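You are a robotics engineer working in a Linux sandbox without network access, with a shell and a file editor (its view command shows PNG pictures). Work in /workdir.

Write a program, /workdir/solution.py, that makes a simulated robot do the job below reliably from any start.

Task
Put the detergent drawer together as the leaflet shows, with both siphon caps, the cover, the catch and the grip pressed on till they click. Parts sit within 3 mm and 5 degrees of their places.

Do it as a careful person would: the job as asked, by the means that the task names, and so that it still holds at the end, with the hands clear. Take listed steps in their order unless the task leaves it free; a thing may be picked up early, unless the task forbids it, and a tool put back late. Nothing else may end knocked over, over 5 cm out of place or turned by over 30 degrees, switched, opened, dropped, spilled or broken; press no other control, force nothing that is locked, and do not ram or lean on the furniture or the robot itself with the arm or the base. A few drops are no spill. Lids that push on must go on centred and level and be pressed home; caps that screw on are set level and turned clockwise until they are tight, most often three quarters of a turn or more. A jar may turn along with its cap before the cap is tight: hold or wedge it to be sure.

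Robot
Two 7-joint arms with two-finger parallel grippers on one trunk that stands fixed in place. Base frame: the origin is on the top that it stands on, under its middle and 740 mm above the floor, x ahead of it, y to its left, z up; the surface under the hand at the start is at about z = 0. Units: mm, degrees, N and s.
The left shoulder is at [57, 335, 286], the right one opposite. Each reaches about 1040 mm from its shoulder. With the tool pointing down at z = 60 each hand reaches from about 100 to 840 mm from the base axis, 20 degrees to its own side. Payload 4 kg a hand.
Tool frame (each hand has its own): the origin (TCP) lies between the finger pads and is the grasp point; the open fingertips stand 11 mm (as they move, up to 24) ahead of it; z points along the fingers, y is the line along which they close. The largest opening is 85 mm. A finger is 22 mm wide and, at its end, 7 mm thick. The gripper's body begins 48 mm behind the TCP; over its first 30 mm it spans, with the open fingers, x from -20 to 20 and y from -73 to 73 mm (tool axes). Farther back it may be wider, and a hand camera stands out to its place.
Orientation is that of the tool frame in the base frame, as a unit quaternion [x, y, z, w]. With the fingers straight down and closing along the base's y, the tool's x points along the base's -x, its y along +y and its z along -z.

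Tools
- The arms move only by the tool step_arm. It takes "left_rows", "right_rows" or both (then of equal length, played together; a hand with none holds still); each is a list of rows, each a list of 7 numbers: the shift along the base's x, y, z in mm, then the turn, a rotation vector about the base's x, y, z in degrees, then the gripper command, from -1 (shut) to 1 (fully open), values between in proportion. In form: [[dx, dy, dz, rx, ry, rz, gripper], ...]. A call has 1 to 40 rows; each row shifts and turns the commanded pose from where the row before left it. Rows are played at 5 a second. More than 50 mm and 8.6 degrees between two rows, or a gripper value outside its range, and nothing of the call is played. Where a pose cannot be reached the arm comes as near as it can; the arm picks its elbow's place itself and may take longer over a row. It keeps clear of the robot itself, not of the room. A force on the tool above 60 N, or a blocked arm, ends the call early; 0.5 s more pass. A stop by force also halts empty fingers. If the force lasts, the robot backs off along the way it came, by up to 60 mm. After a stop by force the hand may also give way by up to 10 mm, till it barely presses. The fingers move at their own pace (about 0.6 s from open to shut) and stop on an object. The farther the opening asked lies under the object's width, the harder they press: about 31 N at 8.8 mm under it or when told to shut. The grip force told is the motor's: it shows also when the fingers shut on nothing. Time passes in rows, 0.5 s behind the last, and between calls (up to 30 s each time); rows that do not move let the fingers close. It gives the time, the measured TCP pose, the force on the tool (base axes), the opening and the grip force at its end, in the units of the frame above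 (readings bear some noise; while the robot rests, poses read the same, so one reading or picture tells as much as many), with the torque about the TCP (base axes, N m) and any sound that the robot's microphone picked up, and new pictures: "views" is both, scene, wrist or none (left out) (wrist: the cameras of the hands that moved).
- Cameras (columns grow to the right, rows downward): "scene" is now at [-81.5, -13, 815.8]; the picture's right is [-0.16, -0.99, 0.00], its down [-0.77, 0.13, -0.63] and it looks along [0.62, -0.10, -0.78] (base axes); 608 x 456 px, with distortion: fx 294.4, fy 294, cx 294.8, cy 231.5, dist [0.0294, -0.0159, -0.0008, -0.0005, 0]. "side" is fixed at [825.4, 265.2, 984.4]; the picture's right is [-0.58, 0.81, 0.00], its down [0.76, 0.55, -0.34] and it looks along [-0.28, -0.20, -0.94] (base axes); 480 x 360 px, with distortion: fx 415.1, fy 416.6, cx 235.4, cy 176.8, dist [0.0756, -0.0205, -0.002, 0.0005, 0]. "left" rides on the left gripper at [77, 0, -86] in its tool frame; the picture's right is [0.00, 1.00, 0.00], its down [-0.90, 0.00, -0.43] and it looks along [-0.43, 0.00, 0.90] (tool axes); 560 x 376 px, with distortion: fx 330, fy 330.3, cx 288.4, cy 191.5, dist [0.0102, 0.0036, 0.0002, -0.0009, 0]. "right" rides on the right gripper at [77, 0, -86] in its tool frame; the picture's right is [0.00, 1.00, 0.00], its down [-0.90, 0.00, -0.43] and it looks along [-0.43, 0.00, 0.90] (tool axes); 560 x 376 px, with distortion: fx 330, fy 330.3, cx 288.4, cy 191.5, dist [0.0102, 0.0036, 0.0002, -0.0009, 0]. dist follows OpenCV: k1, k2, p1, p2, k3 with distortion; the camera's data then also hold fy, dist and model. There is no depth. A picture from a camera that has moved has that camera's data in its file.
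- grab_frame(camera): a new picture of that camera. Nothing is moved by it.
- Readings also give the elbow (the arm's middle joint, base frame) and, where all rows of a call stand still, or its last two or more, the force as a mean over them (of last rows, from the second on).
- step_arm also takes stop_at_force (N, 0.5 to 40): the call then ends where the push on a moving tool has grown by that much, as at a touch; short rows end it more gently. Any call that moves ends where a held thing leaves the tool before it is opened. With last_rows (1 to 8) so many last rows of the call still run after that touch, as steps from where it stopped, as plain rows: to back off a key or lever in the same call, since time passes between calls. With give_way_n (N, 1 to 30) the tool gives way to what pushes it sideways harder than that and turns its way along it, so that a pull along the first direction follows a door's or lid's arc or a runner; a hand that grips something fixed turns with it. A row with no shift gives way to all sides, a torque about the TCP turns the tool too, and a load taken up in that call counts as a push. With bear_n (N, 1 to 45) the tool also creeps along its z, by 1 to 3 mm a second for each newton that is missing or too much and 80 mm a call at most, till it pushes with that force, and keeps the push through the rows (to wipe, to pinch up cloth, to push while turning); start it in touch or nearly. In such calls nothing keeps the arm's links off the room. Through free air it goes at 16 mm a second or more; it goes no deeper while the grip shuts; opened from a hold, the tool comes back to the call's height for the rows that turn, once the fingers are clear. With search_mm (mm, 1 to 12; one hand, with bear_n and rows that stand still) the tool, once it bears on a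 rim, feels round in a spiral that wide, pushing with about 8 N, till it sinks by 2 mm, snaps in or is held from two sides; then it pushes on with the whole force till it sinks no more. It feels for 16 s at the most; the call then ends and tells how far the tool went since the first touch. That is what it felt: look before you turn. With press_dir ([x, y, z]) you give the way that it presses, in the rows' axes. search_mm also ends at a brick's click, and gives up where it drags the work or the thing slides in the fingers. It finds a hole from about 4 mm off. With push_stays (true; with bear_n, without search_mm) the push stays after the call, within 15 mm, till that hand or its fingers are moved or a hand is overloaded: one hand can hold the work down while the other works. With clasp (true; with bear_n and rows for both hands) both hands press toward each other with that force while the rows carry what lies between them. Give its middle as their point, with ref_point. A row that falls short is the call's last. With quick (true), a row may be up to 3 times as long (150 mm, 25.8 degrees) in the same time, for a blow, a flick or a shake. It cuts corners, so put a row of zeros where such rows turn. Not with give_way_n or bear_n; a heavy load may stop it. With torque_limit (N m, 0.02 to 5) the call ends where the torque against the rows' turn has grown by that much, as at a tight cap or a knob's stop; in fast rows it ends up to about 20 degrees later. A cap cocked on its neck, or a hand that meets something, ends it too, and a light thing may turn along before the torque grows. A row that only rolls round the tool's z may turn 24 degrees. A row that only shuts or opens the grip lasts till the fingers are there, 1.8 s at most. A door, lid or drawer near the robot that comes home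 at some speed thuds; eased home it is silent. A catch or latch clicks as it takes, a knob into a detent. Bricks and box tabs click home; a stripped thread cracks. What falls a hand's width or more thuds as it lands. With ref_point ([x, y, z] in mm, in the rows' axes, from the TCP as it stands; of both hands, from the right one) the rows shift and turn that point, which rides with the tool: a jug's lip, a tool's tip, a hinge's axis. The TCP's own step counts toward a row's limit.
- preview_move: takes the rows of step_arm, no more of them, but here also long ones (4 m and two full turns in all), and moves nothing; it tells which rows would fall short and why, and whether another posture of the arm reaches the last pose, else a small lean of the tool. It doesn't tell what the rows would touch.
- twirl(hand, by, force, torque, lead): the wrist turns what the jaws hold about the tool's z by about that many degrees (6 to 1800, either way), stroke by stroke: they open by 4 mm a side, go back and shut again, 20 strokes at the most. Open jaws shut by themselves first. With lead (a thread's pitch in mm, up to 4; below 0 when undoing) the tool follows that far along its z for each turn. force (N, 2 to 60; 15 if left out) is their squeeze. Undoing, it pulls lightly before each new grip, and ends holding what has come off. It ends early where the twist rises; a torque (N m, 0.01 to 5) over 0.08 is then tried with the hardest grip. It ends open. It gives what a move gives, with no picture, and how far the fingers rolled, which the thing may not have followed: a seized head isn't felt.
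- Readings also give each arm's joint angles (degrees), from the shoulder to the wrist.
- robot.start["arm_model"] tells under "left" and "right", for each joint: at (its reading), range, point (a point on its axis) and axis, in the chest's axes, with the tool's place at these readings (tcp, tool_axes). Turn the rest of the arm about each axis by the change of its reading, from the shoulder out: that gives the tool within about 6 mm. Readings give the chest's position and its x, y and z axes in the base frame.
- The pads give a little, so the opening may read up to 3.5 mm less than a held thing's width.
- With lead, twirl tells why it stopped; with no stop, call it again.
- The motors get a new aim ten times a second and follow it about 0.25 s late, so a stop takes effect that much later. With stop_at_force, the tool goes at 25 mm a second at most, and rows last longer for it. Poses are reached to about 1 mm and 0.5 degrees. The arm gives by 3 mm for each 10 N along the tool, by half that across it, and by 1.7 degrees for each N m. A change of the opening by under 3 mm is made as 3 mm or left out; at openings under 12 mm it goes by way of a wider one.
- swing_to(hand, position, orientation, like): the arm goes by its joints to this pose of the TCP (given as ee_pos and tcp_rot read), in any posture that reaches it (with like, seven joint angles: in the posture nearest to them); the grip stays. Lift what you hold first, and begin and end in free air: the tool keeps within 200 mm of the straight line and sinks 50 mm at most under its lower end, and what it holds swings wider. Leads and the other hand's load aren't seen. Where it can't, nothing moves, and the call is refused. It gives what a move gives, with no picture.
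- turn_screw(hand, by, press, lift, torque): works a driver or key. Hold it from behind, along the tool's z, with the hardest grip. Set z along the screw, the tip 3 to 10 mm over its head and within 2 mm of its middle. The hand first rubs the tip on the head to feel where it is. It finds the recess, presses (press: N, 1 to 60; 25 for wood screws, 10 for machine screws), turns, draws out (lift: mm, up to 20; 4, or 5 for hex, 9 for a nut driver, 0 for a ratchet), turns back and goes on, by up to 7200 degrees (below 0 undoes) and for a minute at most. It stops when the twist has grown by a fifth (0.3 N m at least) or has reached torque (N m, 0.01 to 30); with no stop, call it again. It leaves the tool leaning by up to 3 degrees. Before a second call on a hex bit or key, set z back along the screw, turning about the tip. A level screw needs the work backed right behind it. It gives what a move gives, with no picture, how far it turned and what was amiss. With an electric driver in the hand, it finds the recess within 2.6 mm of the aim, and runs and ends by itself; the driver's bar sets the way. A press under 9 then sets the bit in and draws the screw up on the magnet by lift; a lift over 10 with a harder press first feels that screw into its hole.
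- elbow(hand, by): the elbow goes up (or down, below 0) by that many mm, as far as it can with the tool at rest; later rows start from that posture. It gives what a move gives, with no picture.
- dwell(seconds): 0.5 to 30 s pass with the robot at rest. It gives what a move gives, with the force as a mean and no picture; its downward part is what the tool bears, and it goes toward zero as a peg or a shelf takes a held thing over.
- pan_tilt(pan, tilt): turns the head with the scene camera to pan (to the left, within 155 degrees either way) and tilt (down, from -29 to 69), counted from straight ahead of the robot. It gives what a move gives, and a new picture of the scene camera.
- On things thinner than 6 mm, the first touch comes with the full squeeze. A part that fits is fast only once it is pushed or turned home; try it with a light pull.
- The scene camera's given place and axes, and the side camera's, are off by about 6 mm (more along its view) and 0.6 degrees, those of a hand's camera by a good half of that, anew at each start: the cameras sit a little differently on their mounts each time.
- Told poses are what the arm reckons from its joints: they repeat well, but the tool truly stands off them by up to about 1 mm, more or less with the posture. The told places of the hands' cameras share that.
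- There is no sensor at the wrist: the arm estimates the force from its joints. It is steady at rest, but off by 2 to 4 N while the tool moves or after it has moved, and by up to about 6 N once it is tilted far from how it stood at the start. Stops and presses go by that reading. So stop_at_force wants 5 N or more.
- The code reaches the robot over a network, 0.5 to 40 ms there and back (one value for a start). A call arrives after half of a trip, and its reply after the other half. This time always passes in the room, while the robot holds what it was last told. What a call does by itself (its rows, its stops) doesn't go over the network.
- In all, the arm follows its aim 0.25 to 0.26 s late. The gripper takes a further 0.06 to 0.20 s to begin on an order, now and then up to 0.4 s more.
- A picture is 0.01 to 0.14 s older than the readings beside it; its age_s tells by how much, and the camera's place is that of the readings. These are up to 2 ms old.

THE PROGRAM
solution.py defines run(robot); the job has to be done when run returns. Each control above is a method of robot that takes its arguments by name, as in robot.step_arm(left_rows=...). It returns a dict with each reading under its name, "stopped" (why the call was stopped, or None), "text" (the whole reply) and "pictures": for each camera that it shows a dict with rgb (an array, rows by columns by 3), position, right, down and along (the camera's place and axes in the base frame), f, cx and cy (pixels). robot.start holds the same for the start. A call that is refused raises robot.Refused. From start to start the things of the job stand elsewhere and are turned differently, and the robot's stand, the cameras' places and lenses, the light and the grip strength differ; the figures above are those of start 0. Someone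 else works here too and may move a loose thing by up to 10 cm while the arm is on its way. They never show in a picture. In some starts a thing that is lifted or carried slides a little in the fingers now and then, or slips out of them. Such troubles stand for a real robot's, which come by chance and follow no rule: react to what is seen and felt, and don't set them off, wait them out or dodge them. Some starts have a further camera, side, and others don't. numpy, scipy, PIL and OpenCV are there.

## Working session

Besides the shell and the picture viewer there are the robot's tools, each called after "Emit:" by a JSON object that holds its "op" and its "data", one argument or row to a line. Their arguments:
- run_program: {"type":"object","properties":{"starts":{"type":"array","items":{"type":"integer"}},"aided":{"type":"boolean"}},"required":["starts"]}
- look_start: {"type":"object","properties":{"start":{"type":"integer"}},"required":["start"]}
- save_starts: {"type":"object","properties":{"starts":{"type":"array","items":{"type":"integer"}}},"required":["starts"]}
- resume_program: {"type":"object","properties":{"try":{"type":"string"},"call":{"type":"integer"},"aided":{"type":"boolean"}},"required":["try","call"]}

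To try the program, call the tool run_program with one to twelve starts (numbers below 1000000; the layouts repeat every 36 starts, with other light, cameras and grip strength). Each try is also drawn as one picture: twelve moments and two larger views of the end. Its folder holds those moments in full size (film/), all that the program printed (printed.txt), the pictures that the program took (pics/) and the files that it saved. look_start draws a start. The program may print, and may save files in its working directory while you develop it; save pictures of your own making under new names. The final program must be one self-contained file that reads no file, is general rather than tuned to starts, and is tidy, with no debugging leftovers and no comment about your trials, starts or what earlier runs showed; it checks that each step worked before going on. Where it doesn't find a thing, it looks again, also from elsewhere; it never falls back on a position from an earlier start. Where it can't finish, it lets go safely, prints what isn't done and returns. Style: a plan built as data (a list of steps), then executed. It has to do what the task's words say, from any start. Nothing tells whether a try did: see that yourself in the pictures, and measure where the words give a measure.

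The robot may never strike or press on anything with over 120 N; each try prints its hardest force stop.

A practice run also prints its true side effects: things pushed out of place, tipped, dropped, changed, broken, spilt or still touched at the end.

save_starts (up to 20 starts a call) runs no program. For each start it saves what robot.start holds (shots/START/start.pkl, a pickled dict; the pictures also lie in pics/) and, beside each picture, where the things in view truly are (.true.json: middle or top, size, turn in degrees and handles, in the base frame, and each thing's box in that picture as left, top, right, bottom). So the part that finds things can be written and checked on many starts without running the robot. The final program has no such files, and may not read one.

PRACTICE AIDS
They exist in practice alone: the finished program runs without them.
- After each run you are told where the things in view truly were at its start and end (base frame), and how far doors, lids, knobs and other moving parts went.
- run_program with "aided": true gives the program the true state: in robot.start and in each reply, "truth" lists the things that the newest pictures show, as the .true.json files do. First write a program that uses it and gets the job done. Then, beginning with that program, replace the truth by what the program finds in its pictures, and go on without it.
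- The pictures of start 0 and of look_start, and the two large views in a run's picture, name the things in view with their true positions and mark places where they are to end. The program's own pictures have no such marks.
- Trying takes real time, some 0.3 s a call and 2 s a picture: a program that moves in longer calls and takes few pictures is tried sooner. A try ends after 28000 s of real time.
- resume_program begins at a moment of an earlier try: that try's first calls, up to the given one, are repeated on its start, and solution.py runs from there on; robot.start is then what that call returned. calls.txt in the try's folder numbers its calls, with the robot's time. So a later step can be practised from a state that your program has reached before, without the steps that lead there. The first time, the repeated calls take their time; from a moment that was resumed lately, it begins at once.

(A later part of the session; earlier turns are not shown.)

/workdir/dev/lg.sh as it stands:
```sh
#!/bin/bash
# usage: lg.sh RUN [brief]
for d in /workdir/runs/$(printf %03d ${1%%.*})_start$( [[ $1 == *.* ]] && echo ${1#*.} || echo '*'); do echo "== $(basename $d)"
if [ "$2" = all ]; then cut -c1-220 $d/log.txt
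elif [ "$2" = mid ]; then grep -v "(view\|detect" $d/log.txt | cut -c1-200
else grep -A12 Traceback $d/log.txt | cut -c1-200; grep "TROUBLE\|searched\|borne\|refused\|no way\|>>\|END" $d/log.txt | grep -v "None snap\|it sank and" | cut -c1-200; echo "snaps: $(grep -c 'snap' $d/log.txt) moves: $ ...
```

```bash
cd /workdir; for s in 6 7 8 9 10 11; do echo == $s; grep "DROP\|TROUBLE\|Traceback\|END\|no way\|refused\|searched\|borne" runs/024_start$s/log.txt | grep -v "for a test" | sed 's/array//g' | cut -c1-130; done; dev/lg.sh 24.10 all | awk -F'[][ ]' '$2>=395' | grep -v "(view" | sed 's/array//g' | cut -c1-190 | head -50
```

```text
== 6
[64 121s] DROP liquid flap [671.48  70.64 111.08]
[81 154s] TROUBLE the liquid flap was not gripped
[185 360s] searched [0.26 0.48 2.15] [-1.9 -1.1  8. ] 0
[279 499s] DROP softener cover [521.53 -35.82 101.78]
[331 566s] DROP release catch [341.23  57.14 118.37]
[405 700s] TROUBLE the release catch is not where it was
[441 776s] searched [-1.39  5.01 -0.59] [-2.7 -1.   1.6] 3
[510 889s] END cpu 111.56 pics 88
== 7
[39 80s] DROP powder comb [693.56  45.13 139.2 ]
[107 212s] TROUBLE the powder comb was not gripped
[133 263s] TROUBLE the powder comb was not gripped
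[238 444s] searched [ 0.26  4.39 -1.92] [-1.6 -0.9  0.3] 0
[264 498s] DROP first siphon cap [502.24 -70.97  83.77]
[401 743s] DROP softener cover [616.78 -64.29 108.91]
[466 857s] searched [-0.05  1.03  0.21] [-1.9  0.2  9. ] 3
[532 963s] END cpu 142.38 pics 88
== 8
[63 113s] DROP liquid flap [687.17  96.01 117.31]
[73 126s] TROUBLE the liquid flap cannot be gripped as it lies
[182 351s] DROP first siphon cap [562.1  -42.87  99.79]
[304 584s] DROP second siphon cap [800.12   4.98  77.83]
[483 880s] END cpu 149.91 pics 83
== 9
[41 105s] DROP powder comb [468.46 590.74 142.  ]
[53 132s] TROUBLE the powder comb is not where it was
[97 220s] searched [ 7.3   0.43 -2.67] [-0.9 -0.8  2.2] 0
[160 318s] TROUBLE the first siphon cap has left the fingers
[172 336s] TROUBLE the first siphon cap is not where it was
[204 422s] TROUBLE the first siphon cap has left the fingers
[212 435s] TROUBLE the first siphon cap is not where it was
[410 770s] DROP release catch [429.8  616.56  94.52]
[538 983s] TROUBLE the front panel has left the fingers
[586 1045s] DROP grip [349.57 342.97  86.66]
[618 1094s] END cpu 178.22 pics 104
== 10
[37 78s] DROP powder comb [660.98  37.54 131.49]
[230 413s] searched [ 0.1  -0.09  1.32] [-1.3 -1.   0.7] 1
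[292 511s] DROP release catch [579.52 208.67  88.06]
[302 530s] TROUBLE the release catch lies otherwise than planned
[329 588s] TROUBLE the release catch lies otherwise than planned
[356 649s] TROUBLE the release catch lies otherwise than planned
[382 705s] TROUBLE the release catch lies otherwise than planned
[407 759s] TROUBLE the release catch lies otherwise than planned
[433 816s] TROUBLE the release catch lies otherwise than planned
[458 874s] TROUBLE the release catch lies otherwise than planned
[484 931s] TROUBLE the release catch lies otherwise than planned
[485 936s] END cpu 207.11 pics 86
== 11
[39 83s] DROP powder comb [589.46  40.08 144.14]
[107 214s] TROUBLE the powder comb was not gripped
[131 272s] TROUBLE the powder comb was not gripped
[178 372s] TROUBLE the powder comb is not where it was
[205 429s] TROUBLE the powder comb was not gripped
[254 526s] TROUBLE the powder comb is not where it was
[527 995s] DROP release catch [445.4  -73.93  99.53]
[555 1033s] searched [-0.82 -0.   -1.01] [ 0.4 -0.4  2.2] 4
[599 1109s] DROP grip [274.94  30.89  95.54]
[649 1192s] END cpu 210.64 pics 112
[397 745s]    TRUE 68 release catch tool [1.18 0.13 0.71] world [ 0.63  0.99 -0.73] tilt 180 180 down [0.02 0.01 1.  ]
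[397 745s] in hand 0.97 225 23.7 [1.07 0.01 1.16] [-0.03 -1.37  0.  ]
[400 752s] set down [ 0.23 -0.75 -1.03] [ 1.7 -2.6  0.1]
[404 756s] detect release catch [(0.65, 56, ([628., 163.,  10.])), (0.65, 56, ([628., 163.,  10.])), (0.65, 56, ([628., 163.,  10.]))]
[404 756s] MOVE release catch left 0 0 23.7 37.7 False True [486.14 205.04  41.04]
[407 759s] sight release catch 0.67 282 [0.62 0.17 0.17] [ 0.2  -0.03 -0.  ]
[407 759s] hole 0.81
[407 759s] TROUBLE the release catch lies otherwise than planned
[407 759s] MOVE release catch left 1 1 24.2 38.2 True False [627.96 164.07  20.  ]
[413 790s] gripped 22.1 24.2 [ 0.72 -0.16 -0.93] [ 1.7 -2.3 -1.2]
[416 792s]    TRUE 71 release catch tool [ 0.11  0.22 -0.38] world [ 0.13 -0.21  0.37] tilt 180 180 down [0.02 0.   1.  ]
[416 792s] measure 0.94 0.77 173 [-0.26  7.63 -0.1 ] [ 0.53  0.01 -3.5 ] 0.66
[419 798s]    TRUE 72 release catch tool [-0.07  0.01  0.13] world [-0.07 -0.01 -0.13] tilt 180 180 down [0.02 0.   1.  ]
[422 801s]    TRUE 73 release catch tool [-0.6   0.65  0.23] world [-0.82 -0.33 -0.22] tilt 179 180 down [0.02 0.01 1.  ]
[422 801s] in hand 1.0 200 22.1 [-0.16 -0.01  0.55] [-0.01 -0.25  0.  ]
[425 808s] set down [ 0.35  0.04 -0.52] [ 1.1 -1.6  2.1]
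[429 812s] detect release catch [(0.66, 55, ([627., 165.,  10.])), (0.66, 55, ([627., 165.,  10.])), (0.66, 55, ([627., 165.,  10.]))]
[429 812s] MOVE release catch left 0 0 23.7 37.7 False True [486.14 205.04  41.04]
[433 816s] sight release catch 0.65 286 [0.09 0.04 0.11] [-0.15 -0.04 -0.  ]
[433 816s] hole 0.89
[433 816s] TROUBLE the release catch lies otherwise than planned
[433 816s] MOVE release catch left 1 1 24.2 38.2 True False [627.96 164.07  20.  ]
[439 848s] gripped 23.7 24.2 [ 0.33 -0.41 -0.79] [ 2.6 -1.9 -0.2]
[442 850s]    TRUE 76 release catch tool [0.18 0.04 0.86] world [ 0.17 -0.03 -0.86] tilt 180 180 down [0.02 0.   1.  ]
[442 850s] measure 0.93 0.76 179 [-1.17  4.5  -0.6 ] [ 0.03  0.03 -2.12] 0.16
[445 856s]    TRUE 77 release catch tool [ 0.31 -0.36  0.86] world [ 0.27  0.39 -0.86] tilt 180 180 down [0.02 0.01 1.  ]
[448 859s]    TRUE 78 release catch tool [ 0.68 -0.45  1.05] world [ 0.29  0.75 -1.06] tilt 180 180 down [0.02 0.01 1.  ]
[448 859s] in hand 0.98 224 23.7 [0.58 0.01 1.36] [ 0.03 -0.38  0.  ]
[451 865s] set down [ 0.34 -0.69 -0.81] [ 1.  -0.8  0.4]
[455 869s] detect release catch [(0.65, 55, ([628., 163.,  10.])), (0.64, 54, ([628., 163.,  10.])), (0.64, 54, ([628., 163.,  10.]))]
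[455 869s] MOVE release catch left 0 0 23.7 37.7 False True [486.14 205.04  41.04]
[458 874s] sight release catch 0.69 285 [ 0.75 -0.41  0.17] [ 0.19 -0.06  0.  ]
[458 874s] hole 0.79
[458 874s] TROUBLE the release catch lies otherwise than planned
[458 874s] MOVE release catch left 1 1 24.2 38.2 True False [627.96 164.07  20.  ]
[464 904s] gripped 22.1 24.2 [-0.23 -0.26 -0.32] [ 2.  -2.8 -0.8]
[467 907s]    TRUE 81 release catch tool [-0.03 -0.18  0.83] world [-0.06  0.18 -0.82] tilt 180 180 down [0.02 0.01 1.  ]
[467 907s] measure 0.89 0.75 170 [-1.93  1.77 -1.24] [ 0.75  0.11 -0.81] -0.48
[470 913s]    TRUE 82 release catch tool [0.13 0.34 0.42] world [ 0.14 -0.33 -0.42] tilt 180 180 down [0.02 0.01 1.  ]
[473 916s]    TRUE 83 release catch tool [-0.15  0.17  0.43] world [-0.22 -0.08 -0.42] tilt 180 180 down [0.02 0.   1.  ]
[473 916s] in hand 0.99 201 22.1 [0.34 0.   1.15] [ 0.01 -0.49  0.  ]
[476 923s] set down [ 0.2   0.86 -0.73] [ 2.2 -2.5 -1. ]
[480 927s] detect release catch [(0.67, 60, ([627., 165.,  10.])), (0.67, 60, ([627., 165.,  10.])), (0.67, 60, ([627., 165.,  10.]))]
[480 927s] MOVE release catch left 0 0 23.7 37.7 False True [486.14 205.04  41.04]
[484 931s] sight release catch 0.64 286 [0.28 0.4  0.14] [-0.14 -0.09 -0.  ]
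[484 931s] hole 0.9
[484 931s] TROUBLE the release catch lies otherwise than planned
[485 936s] END cpu 207.11 pics 86
```

```bash
cd /workdir && wc -l src/*.py && cat src/g_planner.py
```

```text
   184 src/a_geom.py
   157 src/b_parts.py
    93 src/c_kin.py
   396 src/d_vision.py
   112 src/e_rig.py
   160 src/f_room.py
   238 src/g_planner.py
   586 src/h_job.py
    34 src/i_plan.py
  1960 total


# ---------------------------------------------------------------- choosing hands and grasps

SPREAD = 14        # how much wider than a part the fingers open
APPROACH = 60      # how far before a part the hand stops to look
LIFT = 75          # how high a part is lifted off the table
REGRASP_COST = 22
SWITCH_COST = 5


@dataclass
class Seat:
    """A part's place on the body.  The part meets its guide mouth above there, and may be let go of loose above."""
    pose: np.ndarray
    mouth: float
    loose: float
    click: bool = False
    overhangs: bool = False

    @property
    def entered(self):
        """The height below which the part is in its guide."""
        return max(self.mouth - 10, self.mouth / 2 + 0.75)


@dataclass
class Stance:
    """Postures for taking or leaving a part: at it, backed off along the fingers, and moved clear by lift."""
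    at: np.ndarray
    back: np.ndarray
    up: np.ndarray
    lift: np.ndarray


@dataclass
class Grasp:
    """The tool's pose in a part's frame, the width that the fingers close on, and how far they are open before.

    The grasps of one group differ in depth only.
    """
    tool: np.ndarray
    width: float
    opening: float
    cost: float
    group: int
    makeshift: bool = False


@dataclass
class Move:
    """One carry of a part.  Without take, the part is in the hand already."""
    arm: Arm
    grasp: Grasp
    take: Stance
    leave: Stance
    target: np.ndarray
    seated: bool
    cost: float


@functools.cache
def grasps(kind):
    """All grasps that the pinches of a kind allow."""
    found = []
    face = np.array([(x, 0, -z) for x in np.arange(-10.5, 11, 1.0) for z in np.arange(0.5, 30, 1.0)])
    for number, pinch in enumerate(kind.pinches):
        opening = min(pinch.width + SPREAD, 85)
        balls = gripper_balls(opening, pinch.width)
        place = pose(*pinch.point) @ {"x": pose(rz=90), "y": pose(), "z": pose(rx=90)}[pinch.axis]
        offsets = np.unique(np.linspace(-pinch.play, pinch.play, 5))
        for group, (flip, lean, offset) in enumerate(itertools.product((0, 180), np.arange(-180, 180, 7.5), offsets)):
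            for depth in pinch.depth - np.arange(0, 11, 1.25):
                tip = place @ pose(rz=flip) @ pose(ry=180 + lean) @ pose(offset, 0, depth)
                area = min((kind.shape.distance(apply(tip, face + (0, side * (pinch.width / 2 - 0.4), 0))) < 0).sum() for side in (-1, 1))
                T = tip @ pose(z=-fingertip(pinch.width))
                if area > pinch.area and (kind.shape.distance(apply(T, balls[:, :3])) - balls[:, 3]).min() > 1:
                    end_on = max(22 - angle((T @ NOMINAL_CAMERA)[:3, 3], (0, 0, 1)), 0)
                    cost = pinch.cost + 250 / area + 0.3 * (pinch.depth - depth + abs(offset)) + 0.7 * end_on
                    found += [Grasp(pose(rz=180 * k / pinch.copies) @ T, pinch.width, opening, cost, group + 500 * k + 10000 * number)
                              for k in range(pinch.copies)]
    return found


def makeshift_grasps(thing, room, seed):
    """Grasps of a part just as it lies, however crowded: the fingers close across it wherever they can get to."""
    shape, random, found = thing.kind.shape, np.random.default_rng(seed), []
    filling, volume = apply(thing.pose, shape.filling[0]), shape.filling[1]
    for group in range(12000):
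        down = random.normal((0, 0, -1), random.choice((0.04, 0.15, 0.5)))
        axes = (thing.pose[:3, 2], unit(np.cross(thing.pose[:3, 2], down))) if thing.kind.turns > 2 else thing.pose[:3, :3].T
        skew = random.normal(0, random.choice((0.01, 0.2)), 3) * (1, 1, 0.3)
        across = unit(random.choice(axes) + skew) * random.choice((-1, 1))
        down = unit(down - (down @ across) * across)
        tip = pose(*random.choice(filling))
        tip[:3, :3] = np.c_[np.cross(across, down), across, down]
        tip = tip @ pose(random.uniform(-9, 9), 0, random.uniform(0, 5))
        x, y, z = apply(inverse(tip), filling).T
        y, beside = (y[(abs(x) < half) & (abs(z + 15) < 15)] for half in (11, 17))
        if down[2] > -0.5 or len(y) < 8 or np.ptp(y) > 76 or (area := len(y) * volume / np.ptp(y)) < 25:
            continue
        width, spread = np.ptp(y) + 0.5, random.choice((7, 9, SPREAD))
        tool = tip @ pose(0, (y.min() + y.max()) / 2, -fingertip(width))
        balls = placed(gripper_balls(min(width + spread, 85), width), tool)
        if (shape.distance(apply(inverse(thing.pose), balls[:, :3])) - balls[:, 3]).min() > 1 and room.gap(
                placed(between_fingers(min(width + spread, 85), width), tool), [thing]) > 0:
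            gap = min(room.gap(balls, [thing]), (balls @ (0, 0, 1, -1)).min() + 1, 7)
            lever = norm(np.cross(filling.mean(0) - tip[:3, 3], across))
            cost = 1000 / area + lever / 4 + 30 * norm(skew) + (SPREAD - spread) - 4 * gap + 6 * (np.ptp(beside) - np.ptp(y))
            found += [Grasp(inverse(thing.pose) @ tool, width, min(width + spread, 85), cost, group, True)] * bool(gap > 1.5)
    return sorted(found, key=lambda grasp: grasp.cost)[:150]


def load_balls(kind):
    points = kind.shape.points[::len(kind.shape.points) // 70 + 1]
    return np.c_[points, np.zeros(len(points))]


def reach_cost(arm, tools):
    """A first guess at how hard these tool poses are to reach; infinite where they are out of reach."""
    wrists = tools[:, :3, 3] - arm.chain.hand * tools[:, :3, 2] - arm.chain.shoulder
    near, far = norm(wrists), norm(wrists + (0, 0, 80))
    cost = np.clip((far - 690) / 8, 0, None) + np.clip((300 - near) / 15, 0, None)
    return np.where((np.maximum(near, far) < 728) & (np.minimum(near, far) > 255) & (tools[:, 2, 2] < -0.4), cost, np.inf)


def tilt(tools):
    return np.degrees(np.arccos(np.clip(-tools[..., 2, 2], -1, 1)))


def shunned(avoid, arm, tool):
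    """Whether that arm has already failed at a pose like this."""
    return any(arm is a and norm(turn_between(tool, T)) < 20 and norm((tool - T)[:3, 3]) < 90 for a, T in avoid)


class Planner:
    """Finds the next carry that brings a part to its seat by one of the choices of grasp, if need be by way of the table."""

    def __init__(self, room, thing, choices, body, seat, arm, avoid):
        self.room, self.thing, self.seat, self.arm, self.avoid = room, thing, seat, arm, avoid
        self.grasps = choices + ([Grasp(inverse(arm.hold.seen), arm.opening, min(arm.opening + SPREAD, 85), np.inf, -1, True)] if arm.hold else [])
        self.tools, self.widths, self.costs, self.groups, self.makeshift = (
            np.array([getattr(grasp, name) for grasp in self.grasps]) for name in ("tool", "width", "cost", "group", "makeshift"))
        self.tips = fingertip(self.widths)
        self.seats = [body.pose @ seat.pose @ pose(rz=360 * k / thing.kind.turns) for k in range(thing.kind.turns)]
        self.seat_costs = {arm: [self.guess(arm, raised(T, seat.loose), True) for T in self.seats] for arm in room.arms}
        self.stances = {}

    def guess(self, arm, T, seated=False):
        """A first guess at the cost of each grasp of the part at pose T."""
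        tools = T @ self.tools
        lowest = tools[:, 2, 3] + self.tips * tools[:, 2, 2] - 11 * abs(tools[:, 2, 0]) - (self.widths / 2 + 14) * abs(tools[:, 2, 1])
        clear = np.where(self.makeshift, lowest > -4, (lowest > -0.2) & (abs(tools[:, 2, 1]) < 0.3))
        for side, offset in self.room.walls:
            clear &= (tools[:, :3, 3] - arm.chain.hand * tools[:, :3, 2]) @ side < offset - 55
        leaning = (tilt(tools) / 7.5) ** 2 + ((tilt(tools) - 45).clip(0) / 2) ** 2 if seated else (tilt(tools) / 15) ** 2
        return np.where(clear, reach_cost(arm, tools) + leaning + (12 * tools[:, 2, 1]) ** 2 + 8 * (lowest < 1), np.inf)

    def stance(self, arm, T, grasp, seated):
        key = arm, T.tobytes(), grasp
        if key not in self.stances:
            tool = raised(T, self.seat.loose * seated) @ self.tools[grasp]
            rise = max(self.seat.mouth - self.seat.loose + 30, 50) if seated else LIFT
            hand = gripper_balls(min(self.widths[grasp] + 0.6 * SPREAD, 85) if seated else self.grasps[grasp].opening, self.widths[grasp])
            way_in = np.vstack([placed(hand, tool @ pose(z=-d)) for d in (0, 20, 40)])
            upward = seated or self.room.gap(placed(hand, raised(tool, rise)), [self.thing]) > 1.5
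            lift, postures = rise * (np.array([0, 0, 1]) if upward else -tool[:3, 2]), None
            if not shunned(self.avoid, arm, tool) and self.room.gap(way_in, [self.thing]) > 1.5:
                postures = self.room.posture(arm, tool, hand, (tool @ pose(z=-APPROACH), shifted(tool, lift)), [self.thing])
            self.stances[key] = postures and Stance(*postures, lift)
        return self.stances[key]

    def moves(self, source, targets, seated, last_arm):
        """The carries from source (None: the hand) to any of targets, the cheapest first."""
        options = []
        for arm in self.room.arms:
            if source is None:
                taking = np.where((self.groups < 0) & (arm is last_arm), 0, np.inf)
            else:
                taking = self.guess(arm, source) + self.costs + SWITCH_COST * (arm is not last_arm)
            for k, target in enumerate(targets):
                cost = taking + (self.seat_costs[arm][k] if seated else self.guess(arm, target))
                order = np.argsort(cost)[:np.isfinite(cost).sum()]
                ahead = 0 if seated or not len(order) else self.outlook(target)
                options += [(cost[g] + ahead, cost[g], arm, g, target) for g in order[np.unique(self.groups[order], return_index=True)[1]]]
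        for _, cost, arm, grasp, target in sorted(options, key=lambda option: option[0])[:6000]:
            take = None if source is None else self.stance(arm, source, grasp, False)
            leave = (take or source is None) and self.stance(arm, target, grasp, seated)
            if leave:
                swing = abs(leave.up - (take.up if take else arm.joints)).max()
                yield Move(arm, self.grasps[grasp], take, leave, target, seated, cost + swing / 30)

    def outlook(self, T):
        """A first guess at the cost of going on from pose T to the seat."""
        direct = min((self.guess(arm, T) + self.costs + np.min(self.seat_costs[arm], 0)).min() for arm in self.room.arms)
        way = norm((T - self.seats[0])[:2, 3]) + norm((T - self.thing.pose)[:2, 3])
        return (0 if self.makeshift.all() else min(direct, 100 + 40 * (1 - T[2, 2]))) + way / 100

    def spots(self, toppling=False):
        """Poses in which the part can be put down on the bare table; with toppling, also those in which it will not stay."""
        kind, room = self.thing.kind, self.room
        places = [u * room.along + w * room.across for u in range(150, 760, 25) for w in range(-250, 301, 25)]
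        gaps = [room.gap(np.array([[*place[:2], z, kind.shape.radius] for z in (5, 25)]), [self.thing]) for place in places]
        chosen = []
        for gap, place in sorted(zip(gaps, places), key=lambda p: norm(p[1] - self.thing.middle) / 12 - p[0]):
            if gap > 12 and all(norm(place - other) > 90 for other in chosen):
                chosen.append(place)
        poses = []
        for rest in [*kind.rests, kind.grounded(self.thing.pose)] if toppling else kind.rests[kind in (COMB, FLAP):]:
            for place, yaw in itertools.product(chosen[:8], range(0, 360, 15 if rest[2, 2] > 0.9 and kind.turns > 2 else 30)):
                T = pose(rz=yaw) @ rest
                poses.append(shifted(T, place - apply(T, kind.shape.middle) * (1, 1, 0)))
        return poses

    def best(self, source, last_arm, stops):
        """The first carry of the cheapest way found with at most so many stops, and the whole way's cost."""
        direct = min(itertools.islice(self.moves(source, self.seats, True, last_arm), 12), key=lambda move: move.cost, default=None)
        best = (direct, direct.cost) if direct else (None, np.inf)
        if stops and best[1] > REGRASP_COST + 10:
            tried = []
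            for move in self.moves(source, self.spots(), False, last_arm):
                if all(norm((move.target - T)[:3, 3]) > 1 or angle(move.target[:3, 2], T[:3, 2]) > 1 for T in tried):
                    tried.append(move.target)
                    cost = move.cost + REGRASP_COST + self.best(move.target, move.arm, stops - 1)[1]
                    if cost < np.inf or len(tried) > 5:
                        return (move, cost) if cost < best[1] else best
        return best

    def put_away(self):
        """A move that takes the part, from the hand or from where it lies, to any free spot; or None."""
        source = None if self.arm.hold else self.thing.pose
        return next((move for toppling in (False, True) for move in self.moves(source, self.spots(toppling), False, self.arm)), None)

    def next_move(self):
        """The move to make now, or None."""
        if self.arm.hold:
            return (None if self.arm.hold.poor else self.best(None, self.arm, 0)[0]) or self.put_away()
        return self.best(self.thing.pose, self.arm, 1)[0] or self.best(self.thing.pose, self.arm, 2)[0]
```

```bash
cd /workdir && cat src/h_job.py
```

```text
# ---------------------------------------------------------------- skills

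GOOD = 0.6         # the share of a thing's edges that has to show
FAIR = 0.5         # the same for a part in the hand or in the body
ATTEMPTS = 9       # how often a step is taken up again
PRESS_FORCES = 18, 27, 36, 45


def direction(azimuth, tilt):
    """Downward, tilted toward an azimuth."""
    return about_z(azimuth) @ about_y(-tilt) @ (0, 0, -1)


def levelled(kind, T):
    """T turned about the thing's middle into the rest that it is nearest to, if it is near one."""
    for rest in kind.rests:
        for up in (rest[2, :3], -rest[2, :3]):
            if angle(T[2, :3], up) < 3:
                middle = pose(*apply(T, kind.shape.middle))
                return middle @ pose(0, 0, 0, *np.degrees(np.cross(T[:3, :3] @ up, (0, 0, 1)))) @ inverse(middle) @ T
    return T


def flipped(kind, T):
    return T @ pose(*kind.shape.middle) @ pose(rx=180) @ pose(*-kind.shape.middle)


def apart(A, B, point):
    """How far a point of a thing, and by what angle the thing, is moved from pose A to pose B."""
    return norm(apply(A, point) - apply(B, point)), norm(turn_between(A, B))


class Job:
    """The things that the robot can do; each raises Failed if it did not work.

    It keeps the seats of the parts that are in the body; those that are home are fitted, and belong to the assembly.
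    """

    def __init__(self, robot):
        self.rig, scene = Rig(robot), robot.start["pictures"]["scene"]
        self.room = Room(self.rig.arms, View(scene, camera_pose(scene)))
        self.arm = self.rig.arms[0]
        self.things, self.seats, self.fitted, self.avoid = {}, {}, [], []
        self.body, self.assembly = None, BODY
        for arm in self.rig.arms:
            self.view(arm, robot.start["pictures"][arm.name])

    # ------------------------------------------------------------ getting about

    def hand(self, arm):
        """Balls that fill the hand and what it holds, in the tool's frame."""
        if arm.hold:
            return np.vstack([gripper_balls(arm.opening, arm.opening), placed(load_balls(arm.hold.thing.kind), arm.hold.seen)])
        return gripper_balls(max(arm.opening, arm.asked), min(arm.opening, arm.asked))

    def way(self, arm, joints):
        """The postures of a clear way to joints, if need be by way of higher ones; or None."""
        hand, load = self.hand(arm), [arm.hold and arm.hold.thing]
        route = functools.partial(self.room.route, arm, hand=hand, but=load, loaded=bool(arm.hold))
        high, higher = ([arm.chain.lifted(q, height) for q in (arm.joints, joints)] for height in (150, 300))
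        parked = self.room.parked(arm)
        for stops in ([], high, higher, [parked], [high[0], parked, high[1]], [higher[0], parked, higher[1]]):
            if all(arm.chain.slack(q) > 0 and self.room.arm_gap(arm, q, hand, load) > 0 for q in stops):
                legs = list(itertools.takewhile(bool, itertools.starmap(route, itertools.pairwise([arm.joints, *stops, joints]))))
                if len(legs) > len(stops):
                    return sum(legs, [])
        note("no way", arm.joints, joints)  #DBG
        return None

    def travel(self, arm, joints):
        postures = self.way(arm, joints)
        if postures is None:
            raise Failed(f"the {arm.name} arm finds no clear way")
        for posture in postures:
            self.rig.swing(arm, posture)

    def park(self, arm):
        if abs(arm.joints - self.room.parked(arm)).max() > 10:
            self.travel(arm, self.room.parked(arm))

    def go(self, arm, joints, opening=None):
        """Parks the other arm and takes this one to a posture, where it opens to opening."""
        if arm is not self.arm:
            self.park(self.arm)
            self.arm = arm
        if opening is not None and opening < arm.asked:
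            self.rig.set_fingers(arm, opening)
        hold = arm.hold
        try:
            self.travel(arm, joints)
        except Failed:
            if arm.hold is hold:
                self.avoid.append((arm, arm.chain.forward(joints)[0]))
            raise
        if opening is not None:
            self.rig.set_fingers(arm, opening)

    def back_off(self):
        """Raises the working hand out of whatever it is close to."""
        arm = self.arm
        balls = placed(self.hand(arm), arm.tool)
        if min(self.room.gap(balls, [arm.hold and arm.hold.thing]), (balls @ (0, 0, 1, -1)).min()) < 20:
            self.rig.step(arm, raised(arm.tool, 45), 5, 25)

    # ------------------------------------------------------------ looking

    def view(self, arm, picture=None):
        picture = picture or self.rig.picture(arm)
        load = [(arm.hold.thing.kind.shape, arm.tool @ arm.hold.seen)] if arm.hold else []
        view = View(picture, arm.tool @ arm.camera, [(finger_shape(arm.opening), arm.tool), *load])
        if arm.table is None:
            arm.table = commonest_tint(view, self.room.top[::3], self.room.tint)
        view.table = arm.table
        record(view, arm)  #DBG
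        return view

    def look_at(self, target, distances, directions, opening=60):
        """A view of target along the first of directions that a hand can take; a hand with a part looks past it."""
        hold, options = self.arm.hold, []
        camera = NOMINAL_CAMERA @ pose(ry=22 * bool(hold))
        for (k, along), distance, arm in itertools.product(enumerate(directions), distances, [self.arm] if hold else self.rig.arms):
            aim = Rotation.align_vectors([along], [(0, 0, 1)])[0].as_rotvec(degrees=True)
            for roll in range(0, 360, 30):
                tool = pose(*(target - distance * along), *aim) @ pose(rz=roll) @ inverse(camera)
                joints = arm.chain.posture(tool, 0)
                if joints is not None and tilt(tool) < 65:
                    effort = abs(joints - arm.joints).max() / 40 + 2 * SWITCH_COST * (arm is not self.arm) + tilt(tool) / 15
                    effort += max(abs(joints - self.room.parked(arm))[0] - 70, 0) / 8
                    options.append((4 * k + 4 * distances.index(distance) + effort, arm, tool))
        hand = (self.hand(self.arm) if hold else gripper_balls(opening, opening)) + (0, 0, 0, 10)
        for _, arm, tool in sorted(options, key=lambda option: option[0]):
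            postures = not shunned(self.avoid, arm, tool) and self.room.posture(arm, tool, hand, but=[hold and hold.thing])
            if postures and self.way(arm, postures[0]):
                self.go(arm, postures[0], None if hold else opening)
                return self.view(arm)
        raise Failed("no hand can take the view that is needed")

    def look_down(self, target, distance):
        outward = heading(target)
        return self.look_at(target, [distance, 1.25 * distance], [direction(outward + a, t) for a, t in
                                                                  ((0, 0), (0, 15), (180, 15), (0, 30), (180, 30), (0, 45))], 85)

    def scan(self, offset=0):
        """Views of the whole table within reach."""
        views = []
        for u, w in ((190, 150), (190, -130), (470, -130), (750, -130), (750, 150), (470, 150)):
            with contextlib.suppress(Failed):
                views.append(self.look_down((u + offset) * self.room.along + (w + offset / 2) * self.room.across, 480 - abs(offset)))
        if not views:
            raise Failed("no hand can look at the table")
        return views

    def with_riders(self, thing):
        """A thing, and all that moves with it."""
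        if thing.kind is STAND:
            return [thing] + [part for part in self.things.values() if part.kind in (COMB, FLAP) and part not in self.seats]
        return [thing, *self.seats] if thing is self.body else [thing]

    def detect(self, thing, views, centre, extent, rests):
        """The best fit of a thing at rest in views, among the others whose places are known; or None."""
        left_out = self.with_riders(thing) + [t for t in self.room.things if t.astray]
        others = [t for t in self.room.things if t not in left_out and t.pose is not None]
        among, fits = self.room.shapes(left_out), []
        if thing.kind in (COMB, FLAP):
            fits += [settle(thing.kind, self.things["stand"].pose @ pose(x, 0, 5), views, among) for x in (-25, 25)]
            rests = [rest for rest in rests if rest[2, 2] < 0.9]
        fits += search(self.assembly if thing is self.body else thing.kind, rests, views, centre, extent, among, self.room.edges)
        fits = [f for f in fits if f.support > GOOD and not any(
            t.kind.shape.distance(apply(inverse(t.pose) @ f.pose, thing.kind.shape.middle[None]))[0] < 2 for t in others)]
        note("detect", thing.name, [(round(float(f.support), 2), int(f.score), apply(f.pose, thing.kind.shape.middle).round()) for f in sorted(fits, key=lambda f: -f.score)][:3])  #DBG
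        return max(fits, key=lambda f: f.score, default=None)

    def survey(self, wanted):
        """Parks the arms, then finds each of the wanted things (name, kind, how it lies) and what else is in the way."""
        for arm in self.rig.arms:
            self.rig.swing(arm, self.room.parked(arm))
        for name, kind, _ in wanted:
            self.things[name] = Thing(name, kind)
        self.room.things += self.things.values()
        self.body, views = self.things["body"], []
        for offset in (0, 90, -90):
            views += self.scan(offset)
            for name, kind, rest in wanted:
                thing = self.things[name]
                if thing.pose is None and (kind not in (COMB, FLAP) or self.things["stand"].pose is not None):
                    found = self.detect(thing, views, 480 * self.room.along, 560, kind.rests if offset else [kind.rests[rest]])
                    thing.pose = found and levelled(kind, found.pose)
            missing = [name for name, thing in self.things.items() if thing.pose is None]
            if not missing:
                break
        else:
            raise Failed("not found: " + ", ".join(missing))
        self.room.walls = [max(self.room.walls, key=lambda wall: wall[0] @ self.things["leaflet"].middle)]
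        self.room.map_clutter(views)
        self.sight(self.body, self.look_down(self.body.middle, 300))
        overlay(views, self.room.shapes(), self.room)  #DBG

    def find_resting(self, thing, views, extent):
        """The fit of a thing that rests on the table or in the stand, or None."""
        if thing.kind in (COMB, FLAP):
            stand = self.things["stand"]
            found = self.detect(stand, views, stand.middle * (1, 1, 0), 130, STAND.rests)
            stand.pose = found.pose if found and found.support > 0.8 else stand.pose
        found = self.detect(thing, views, thing.middle * (1, 1, 0), extent, thing.kind.rests)
        overlay(views, [(thing.kind.shape, found.pose)] if found else [])  #DBG
        return found

    def find_tumbled(self, thing, centre):
        """The fit of a part that lies anyhow near centre, from views on all sides; or None."""
        views, shown, target = [], set(), np.r_[centre[:2], 30]
        for azimuth, lean in ((0, 0), (0, 22), (120, 22), (240, 22)):
            with contextlib.suppress(Failed):
                views.append(self.look_at(target, [240, 300], [direction(azimuth + aside, lean) for aside in (0, 30, -30)], 85))
                shown.add(self.shows_body(views[-1]))
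        if shown - {None} == {False}:
            self.relocate(self.body)
        if len(views) < 2:
            return None
        resting = self.find_resting(thing, views, 200)
        fits = search_tumbled(thing.kind, views, target, self.room.shapes([thing]), [thing.pose])
        note("tumbled", [(round(float(f.support), 2), int(f.score), apply(f.pose, thing.kind.shape.middle).round(), round(angle(f.pose[:3, 2], (0, 0, 1)))) for f in fits])  #DBG
        tell(thing, target, self.room)  #DBG
        found = max((f for f in fits if f.support > FAIR), key=lambda f: f.score, default=None)
        thing.tumbled = bool(found) and not (resting and resting.score > 0.75 * found.score)
        overlay(views, [(thing.kind.shape, found.pose)] if thing.tumbled else [])  #DBG
        return found if thing.tumbled else resting

    def relocate(self, thing):
        """Finds a thing that is no longer where it was: near by, among others, then anywhere."""
        near = [lambda: self.find_resting(thing, [self.view(self.arm)], 130),
                lambda: self.find_resting(thing, [self.look_down(thing.middle * (1, 1, 0), 330)], 220)]
        among = [functools.partial(self.find_tumbled, thing, t.middle) for t in (thing, self.body) if thing is not self.body]
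        anywhere = [lambda offset=offset: self.find_resting(thing, self.scan(offset), 700) for offset in (0, 90)]
        thing.misses, thing.tumbled = thing.misses + 1, False
        for look in near * (thing.misses < 2) + among[:1] + anywhere[:1] + among[1:] + anywhere[1:]:
            with contextlib.suppress(Failed):
                if found := look():
                    self.put(thing, found.pose if thing.tumbled else levelled(thing.kind, found.pose))
                    thing.astray = thing.socket_seen = False
                    return
        raise Failed(f"the {thing.name} is nowhere to be seen")

    def put(self, thing, T):
        """Notes where a thing is, and with the body all that has been fitted to it."""
        thing.pose = T
        for part, seat in self.seats.items():
            part.pose = self.body.pose @ seat.pose

    def miss(self, thing, why="is not where it was"):
        """Notes that a thing has to be looked for; gives the failure."""
        thing.astray = True
        return Failed(f"the {thing.name} {why}")

    def sight(self, thing, view):
        """Corrects the pose of a thing at rest, and tells its sides or ends apart where the view shows them."""
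        kind, among = thing.kind, self.room.shapes([thing])
        found = settle(kind, thing.pose, [view], among)
        note("sight", thing.name, round(found.support, 2), int(found.length), (found.pose - thing.pose)[:3, 3], turn_between(thing.pose, found.pose))  #DBG
        if kind.turns == 1:
            turned = settle(kind, spun(thing.pose, kind.shape, 180), [view], among)
            note("  turned", turned.support, int(turned.length))  #DBG
            found = turned if turned.support > found.support + 0.04 else found
        overlay([view], [(kind.shape, found.pose)])  #DBG
        if found.support < GOOD:
            raise self.miss(thing)
        self.put(thing, levelled(kind, found.pose))
        for T in (thing.pose, flipped(kind, thing.pose)) * bool(kind.socket):
            if (socket := has_socket(kind, T, view, among)) is not None:
                thing.pose, thing.socket_seen = T if socket else flipped(kind, T), True

    def find_socket(self, thing):
        """Looks at the ends of a part that lies on its side, to tell which one has the socket; tells if it could."""
< truncated lines 275-311 >
        overlay([view], [(shape, found.pose)] + [(a.hold.thing.kind.shape, a.hold.thing.pose) for a in self.rig.arms if a.hold])  #DBG
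        if found.length < 300:
            return None
        if found.support < GOOD or found.weakest < FAIR or abs(found.pose[2, 3]) > 6:
            return False
        self.put(body, found.pose)
        body.misses = 0
        return True

    def measure_body(self, view):
        if not self.shows_body(view):
            raise self.miss(self.body)

    # ------------------------------------------------------------ handling

    def take(self, thing, move):
        """Grips and lifts a part; where it lies crowded, more slowly, and minding that the body stays behind."""
        arm, grasp, planned, crowded = move.arm, move.grasp, thing.pose, thing.tumbled or move.grasp.makeshift
        self.go(arm, move.take.back, grasp.opening)
        if not crowded:
            self.sight(thing, self.view(arm))
        if max(apart(planned, thing.pose, thing.kind.shape.middle)) > 9:
            raise Failed(f"the {thing.name} lies otherwise than planned")
        goal = thing.pose @ grasp.tool
        stopped = (self.rig.step(arm, goal @ pose(z=-30), *(3, 10) if crowded else ())
                   or self.rig.step(arm, goal @ pose(z=-8), 5, 10) or self.rig.step(arm, goal, 2, 10))
        there = not stopped or norm((arm.tool - goal)[:3, 3]) < 2.5
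        if there:
            self.rig.set_fingers(arm, 0)
        note("gripped", arm.opening, grasp.width, (inverse(goal) @ arm.tool)[:3, 3], arm.force)  #DBG
        least, most = (2, grasp.opening - 2) if grasp.makeshift else (max(grasp.width - 4, 1), grasp.width + 2.5)
        if not (there and least < arm.opening < most):
            self.let_go(arm, grasp.opening - arm.opening)
            raise self.miss(thing, "was not gripped")
        taken = shifted(inverse(grasp.tool), (inverse(arm.tool) @ goal)[:3, 3] * (1, 0, 1))
        arm.hold = Hold(thing, arm.opening, heading(-arm.tool[2, [2, 0]]), taken, taken, taken, poor=grasp.makeshift)
        self.rig.step(arm, shifted(arm.tool, 20 * unit(move.take.lift)), 5, 20)
        if crowded and self.shows_body(self.view(arm)) is False:
            self.rig.step(arm, goal, 2, 10)
            self.let_go(arm, grasp.opening - arm.opening)
            self.avoid.append((arm, goal))
            thing.astray = True
            raise self.miss(self.body, "has come along")
        self.rig.step(arm, shifted(goal, move.take.lift), *(5, 20) if crowded else ())
        thing.misses, thing.tumbled = 0, False
        arm.hold.image = self.view(arm).image

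    def let_go(self, arm, spread):
        arm.hold = None
        self.rig.set_fingers(arm, min(arm.opening + spread, 85))
        self.rig.step(arm, arm.tool @ pose(z=-APPROACH), 10)

    def set_down(self, arm, target):
        thing, poor = arm.hold.thing, arm.hold.poor
        for height in (50, 30):
            seen = self.measure_hold(arm, self.view(arm))
            goal = target @ inverse(arm.hold.seen)
            self.rig.step(arm, raised(goal, height if not seen else 25))
            if seen:
                break
        stopped = self.rig.step(arm, raised(goal, 7), 3, 8)
        if stopped and seen:
            self.avoid.append((arm, goal))
            raise Failed(f"something is in the way of the {thing.name}")
        if not stopped:
            self.rig.step(arm, raised(goal, -5), 1, 5)
        note("set down", (arm.tool - goal)[:3, 3], arm.force)  #DBG
        self.let_go(arm, SPREAD)
        thing.pose, thing.astray = target, poor or not seen

    def line_up(self, arm, place, mouth):
        """Brings the held part just above its guide, looking and correcting; gives the tool's pose for the seat."""
        hold = arm.hold
        for look in range(5):
            view = self.view(arm)
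            seen = self.measure_hold(arm, view)
            self.measure_body(view)
            if hold.poor:
                raise Failed(f"the {hold.thing.name} has slid in the fingers")
            target = self.body.pose @ place
            goal, off = target @ inverse(hold.seen), norm((inverse(target) @ hold.thing.pose)[:2, 3])
            note("off", off)  #DBG
            self.rig.step(arm, shifted(goal, (mouth + (25 + 15 * (look % 2) if not seen else 5 if look else 12)) * target[:3, 2]), 8)
            if seen and look and off < 1.5:
                return goal
        hold.poor = True
        raise Failed(f"the {hold.thing.name} could not be lined up")

    def elbow_room(self, thing, place):
        """The least shift of the body that lets a part come down beside it, clear of its neighbours; None if there is no need."""
        def gap(kind, T, shift):
            balls = np.insert(kind.shape.points, 3, 0, 1)
            return self.room.gap(placed(balls, shifted(self.body.pose @ T, shift)), [thing, *self.with_riders(self.body)])

        for shift in sorted(itertools.product(range(-28, 29, 4), range(-28, 29, 4), [0]), key=lambda s: np.hypot(s[0], 1.5 * s[1])):
            shift = self.body.pose[:3, :3] @ shift
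            if gap(thing.kind, place, shift) > 6 and gap(BODY, pose(), shift) > min(gap(BODY, pose(), 0) - 1, 4):
                return shift if shift.any() else None
        return None

    def insert(self, arm, seat, target):
        """Lowers the held part into its guide, feeling for it where it stands on the rim, and lets go.

        Where the part would come down on a neighbour, it draws the body aside once it is in its guide.
        """
        thing, place = arm.hold.thing, inverse(self.body.pose) @ target

        def height():
            return (arm.tool - goal)[2, 3]

        for _ in range(3):
            goal = self.line_up(arm, place, seat.mouth)
            aside = self.elbow_room(thing, place) if seat.overhangs else None
            self.rig.step(arm, shifted(goal, (-20 if aside is None else 25) * self.body.pose[:3, 2]), 1.5, 8)
            note("pushed", (arm.tool - goal)[:3, 3], arm.force, self.rig.clicks, aside)  #DBG
            if height() > seat.entered:
                self.rig.bear(arm, 12, search_mm=4)
                note("searched", (arm.tool - goal)[:3, 3], arm.force, self.rig.clicks)  #DBG
                if norm((arm.tool - goal)[:2, 3]) > 4 and height() > 5 and aside is None:    # it may have gone down beside the guide
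                    self.rig.step(arm, raised(arm.tool, seat.mouth + 15 - height()), 5)
                    continue
            if aside is not None and height() < seat.entered:
                self.rig.step(arm, raised(arm.tool, 25 - height()), 3)
                self.rig.step(arm, shifted(arm.tool, aside), 2, 15)
                self.put(self.body, shifted(self.body.pose, aside))
                self.rig.step(arm, raised(arm.tool, -40), 1.5, 8)
                note("drawn", (arm.tool - goal)[:3, 3], arm.force)  #DBG
            if seat.loose + 3 < height() < seat.entered:
                self.rig.bear(arm, 12)
                note("borne", (arm.tool - goal)[:3, 3], arm.force, self.rig.clicks)  #DBG
            left_at = height()
            if left_at < seat.entered:
                arm.hold, self.seats[thing] = None, seat
                self.put(self.body, self.body.pose)
                self.let_go(arm, 0.6 * SPREAD)
                return left_at
            self.rig.step(arm, raised(arm.tool, 25), 5)
        arm.hold.poor = True
        raise Failed(f"the {thing.name} does not go in")

    def press(self, thing, forces):
        """Presses on the middle of a part's top with the closed fingertips, harder till it clicks; gives its height over the seat."""
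        top = apply(thing.pose, (0, 0, thing.kind.shape.high[2]))
        options = []
        for arm, yaw, lean in itertools.product(self.rig.arms, range(0, 360, 15), (0, 10, -10, 20, -20, 30, -30)):
            tool = pose(*top, rz=yaw) @ pose(ry=180 + lean) @ pose(10 * np.sign(lean), 0, -fingertip(0))
            cost = reach_cost(arm, tool[None])[0] + (lean / 5) ** 2 + norm(turn_between(arm.tool, tool)) / 30 + 20 * (arm is not self.arm)
            options += [(cost, arm, tool)] * bool(cost < np.inf)
        for _, arm, tool in sorted(options, key=lambda option: option[0]):
            postures = not shunned(self.avoid, arm, tool) and self.room.posture(arm, tool, gripper_balls(0, 0), [raised(tool, 55)], [thing])
            if postures:
                break
        else:
            raise Failed(f"no hand can press on the {thing.name}")
        self.go(arm, postures[1], 0)
        planned, clicks = thing.pose, self.rig.clicks
        self.measure_body(self.view(arm))
        tool = thing.pose @ inverse(planned) @ tool
        self.rig.step(arm, raised(tool, 40))
        if self.rig.step(arm, raised(tool, 8), 3, 6) or self.rig.step(arm, raised(tool, -8), 1.5, 6):
            note("touched", (arm.tool - tool)[:3, 3], arm.force, self.rig.clicks)  #DBG
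            for force in forces:
                if self.rig.clicks == clicks and (force == forces[0] or (arm.tool - tool)[2, 3] < 6):
                    self.rig.bear(arm, force)
                    note("pressed", force, (arm.tool - tool)[:3, 3], arm.force, self.rig.clicks)  #DBG
        height = (arm.tool - tool)[2, 3]
        self.rig.step(arm, raised(tool, 55), 10)
        return height

    def in_seat(self, thing):
        """Whether the part shows in its seat, from here or from above."""
        for look in (lambda: self.view(self.arm), lambda: self.look_down(thing.middle, 220)):
            view = look()
            self.measure_body(view)
            found = fit(thing.kind.shape, thing.pose, [view], (1, 1, 0.3, 0.5, 0.5, 1), reaches=(5, 3, 2), among=self.room.shapes([thing]))
            note("check", found.support, int(found.length), (inverse(thing.pose) @ found.pose)[:3, 3], turn_between(thing.pose, found.pose))  #DBG
            overlay([view], [(thing.kind.shape, found.pose)])  #DBG
            shift, turn = apart(thing.pose, found.pose, thing.kind.shape.middle)
            if found.support > FAIR and shift < 3 and turn < 5:
                return True
        return False

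    def height_in_guide(self, thing, seat):
        """How high a loose part stands in its guide; None if it is not in it."""
        for turn in np.arange(0, 360, 360 / thing.kind.turns):
            for T in (thing.pose, flipped(thing.kind, thing.pose)) if thing.kind.socket else (thing.pose,):
                local = inverse(self.body.pose @ seat.pose @ pose(rz=turn)) @ T
                if norm(local[:2, 3]) < 3 and -3 < local[2, 3] < seat.entered and norm(turn_between(pose(), local)) < 10:
                    return local[2, 3]
        return None

    def next_move(self, thing, seat):
        """The next carry of a part; one that lies badly is first taken anyhow to a free spot."""
        def planner(choices):
            return Planner(self.room, thing, choices, self.body, seat, self.arm, self.avoid)

        known = self.arm.hold or thing.socket_seen or not thing.kind.socket
        known = known or not thing.tumbled and (abs(thing.pose[2, 2]) > 0.7 or self.find_socket(thing))
        move = known and planner(grasps(thing.kind)).next_move()
        if not move and not self.arm.hold and (choices := makeshift_grasps(thing, self.room, len(self.avoid) + thing.misses)):
            move = planner(choices).put_away()
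        if not move:
            raise Failed(f"the {thing.name} can be put nowhere") if self.arm.hold else self.miss(thing, "cannot be gripped as it lies")
        note("MOVE", thing.name, move.arm.name, round(tilt(thing.pose @ move.grasp.tool)), round(tilt(move.target @ move.grasp.tool)), move.grasp.width, move.grasp.opening, move.grasp.makeshift, move.seated, move.target[:3, 3])  #DBG
        return move

    def carry(self, thing, seat):
        """Takes a part one move nearer to its seat; gives the height at which it was let go there."""
        move = self.next_move(thing, seat)
        if move.take:
            self.take(thing, move)
        self.go(move.arm, move.leave.up)
        return self.insert(move.arm, seat, move.target) if move.seated else self.set_down(move.arm, move.target)

    def press_home(self, thing, height, clicks):
        """Presses a part that is in its guide till it has clicked, or stands at its height if it has no catch."""
        if not self.seats[thing].click:
            if height > 2.5:
                height = self.press(thing, PRESS_FORCES[:1])
            return abs(height) < 5 and self.in_seat(thing)
        for _ in range(3):
            if self.rig.clicks == clicks:
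                height = self.press(thing, PRESS_FORCES)
            if self.rig.clicks > clicks:
                return True
            self.avoid.append((self.arm, self.arm.tool))
            if not self.in_seat(thing):
                return False
        print(f"The {thing.name} is in its seat and was pressed with {PRESS_FORCES[-1]} N, but no click was heard.")
        return True

    def mount(self, name, seat):
        """Brings a part to its seat and presses it home."""
        thing, clicks, height, refusals = self.things[name], self.rig.clicks, 0, 0
        self.avoid = []
        for attempt in range(ATTEMPTS):
            try:
                if attempt:
                    self.back_off()
                for _ in range(5):
                    for other in self.things.values():
                        if other.astray:
                            self.relocate(other)
                    if thing in self.seats:
                        break
                    if not self.arm.hold and refusals < 2 and (height := self.height_in_guide(thing, seat)) is not None:
                        thing.tumbled, self.seats[thing] = False, seat
                        self.put(self.body, self.body.pose)
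                        break
                    height = self.carry(thing, seat)
                else:
                    raise Failed(f"the {name} has not got to its seat")
                if self.press_home(thing, height, clicks):
                    self.fitted, self.assembly = [*self.fitted, thing], joined(self.assembly, thing.kind, seat.pose)
                    return
                del self.seats[thing]
                thing.misses, refusals = thing.misses + 1, refusals + 1
                raise self.miss(thing, "is not home")
            except Failed as failure:
                note("TROUBLE", failure)  #DBG
                if attempt == ATTEMPTS - 1:
                    raise

    def clear_hands(self):
        """Puts down what is still held, and parks the arms."""
        self.avoid = []
        for _ in range(ATTEMPTS):
            with contextlib.suppress(Failed):
                self.back_off()
                if self.arm.hold:
                    self.arm.hold.poor = True
                    self.carry(self.arm.hold.thing, Seat(pose(), 0, 0))
                for arm in self.rig.arms:
                    self.park(arm)
                return
```

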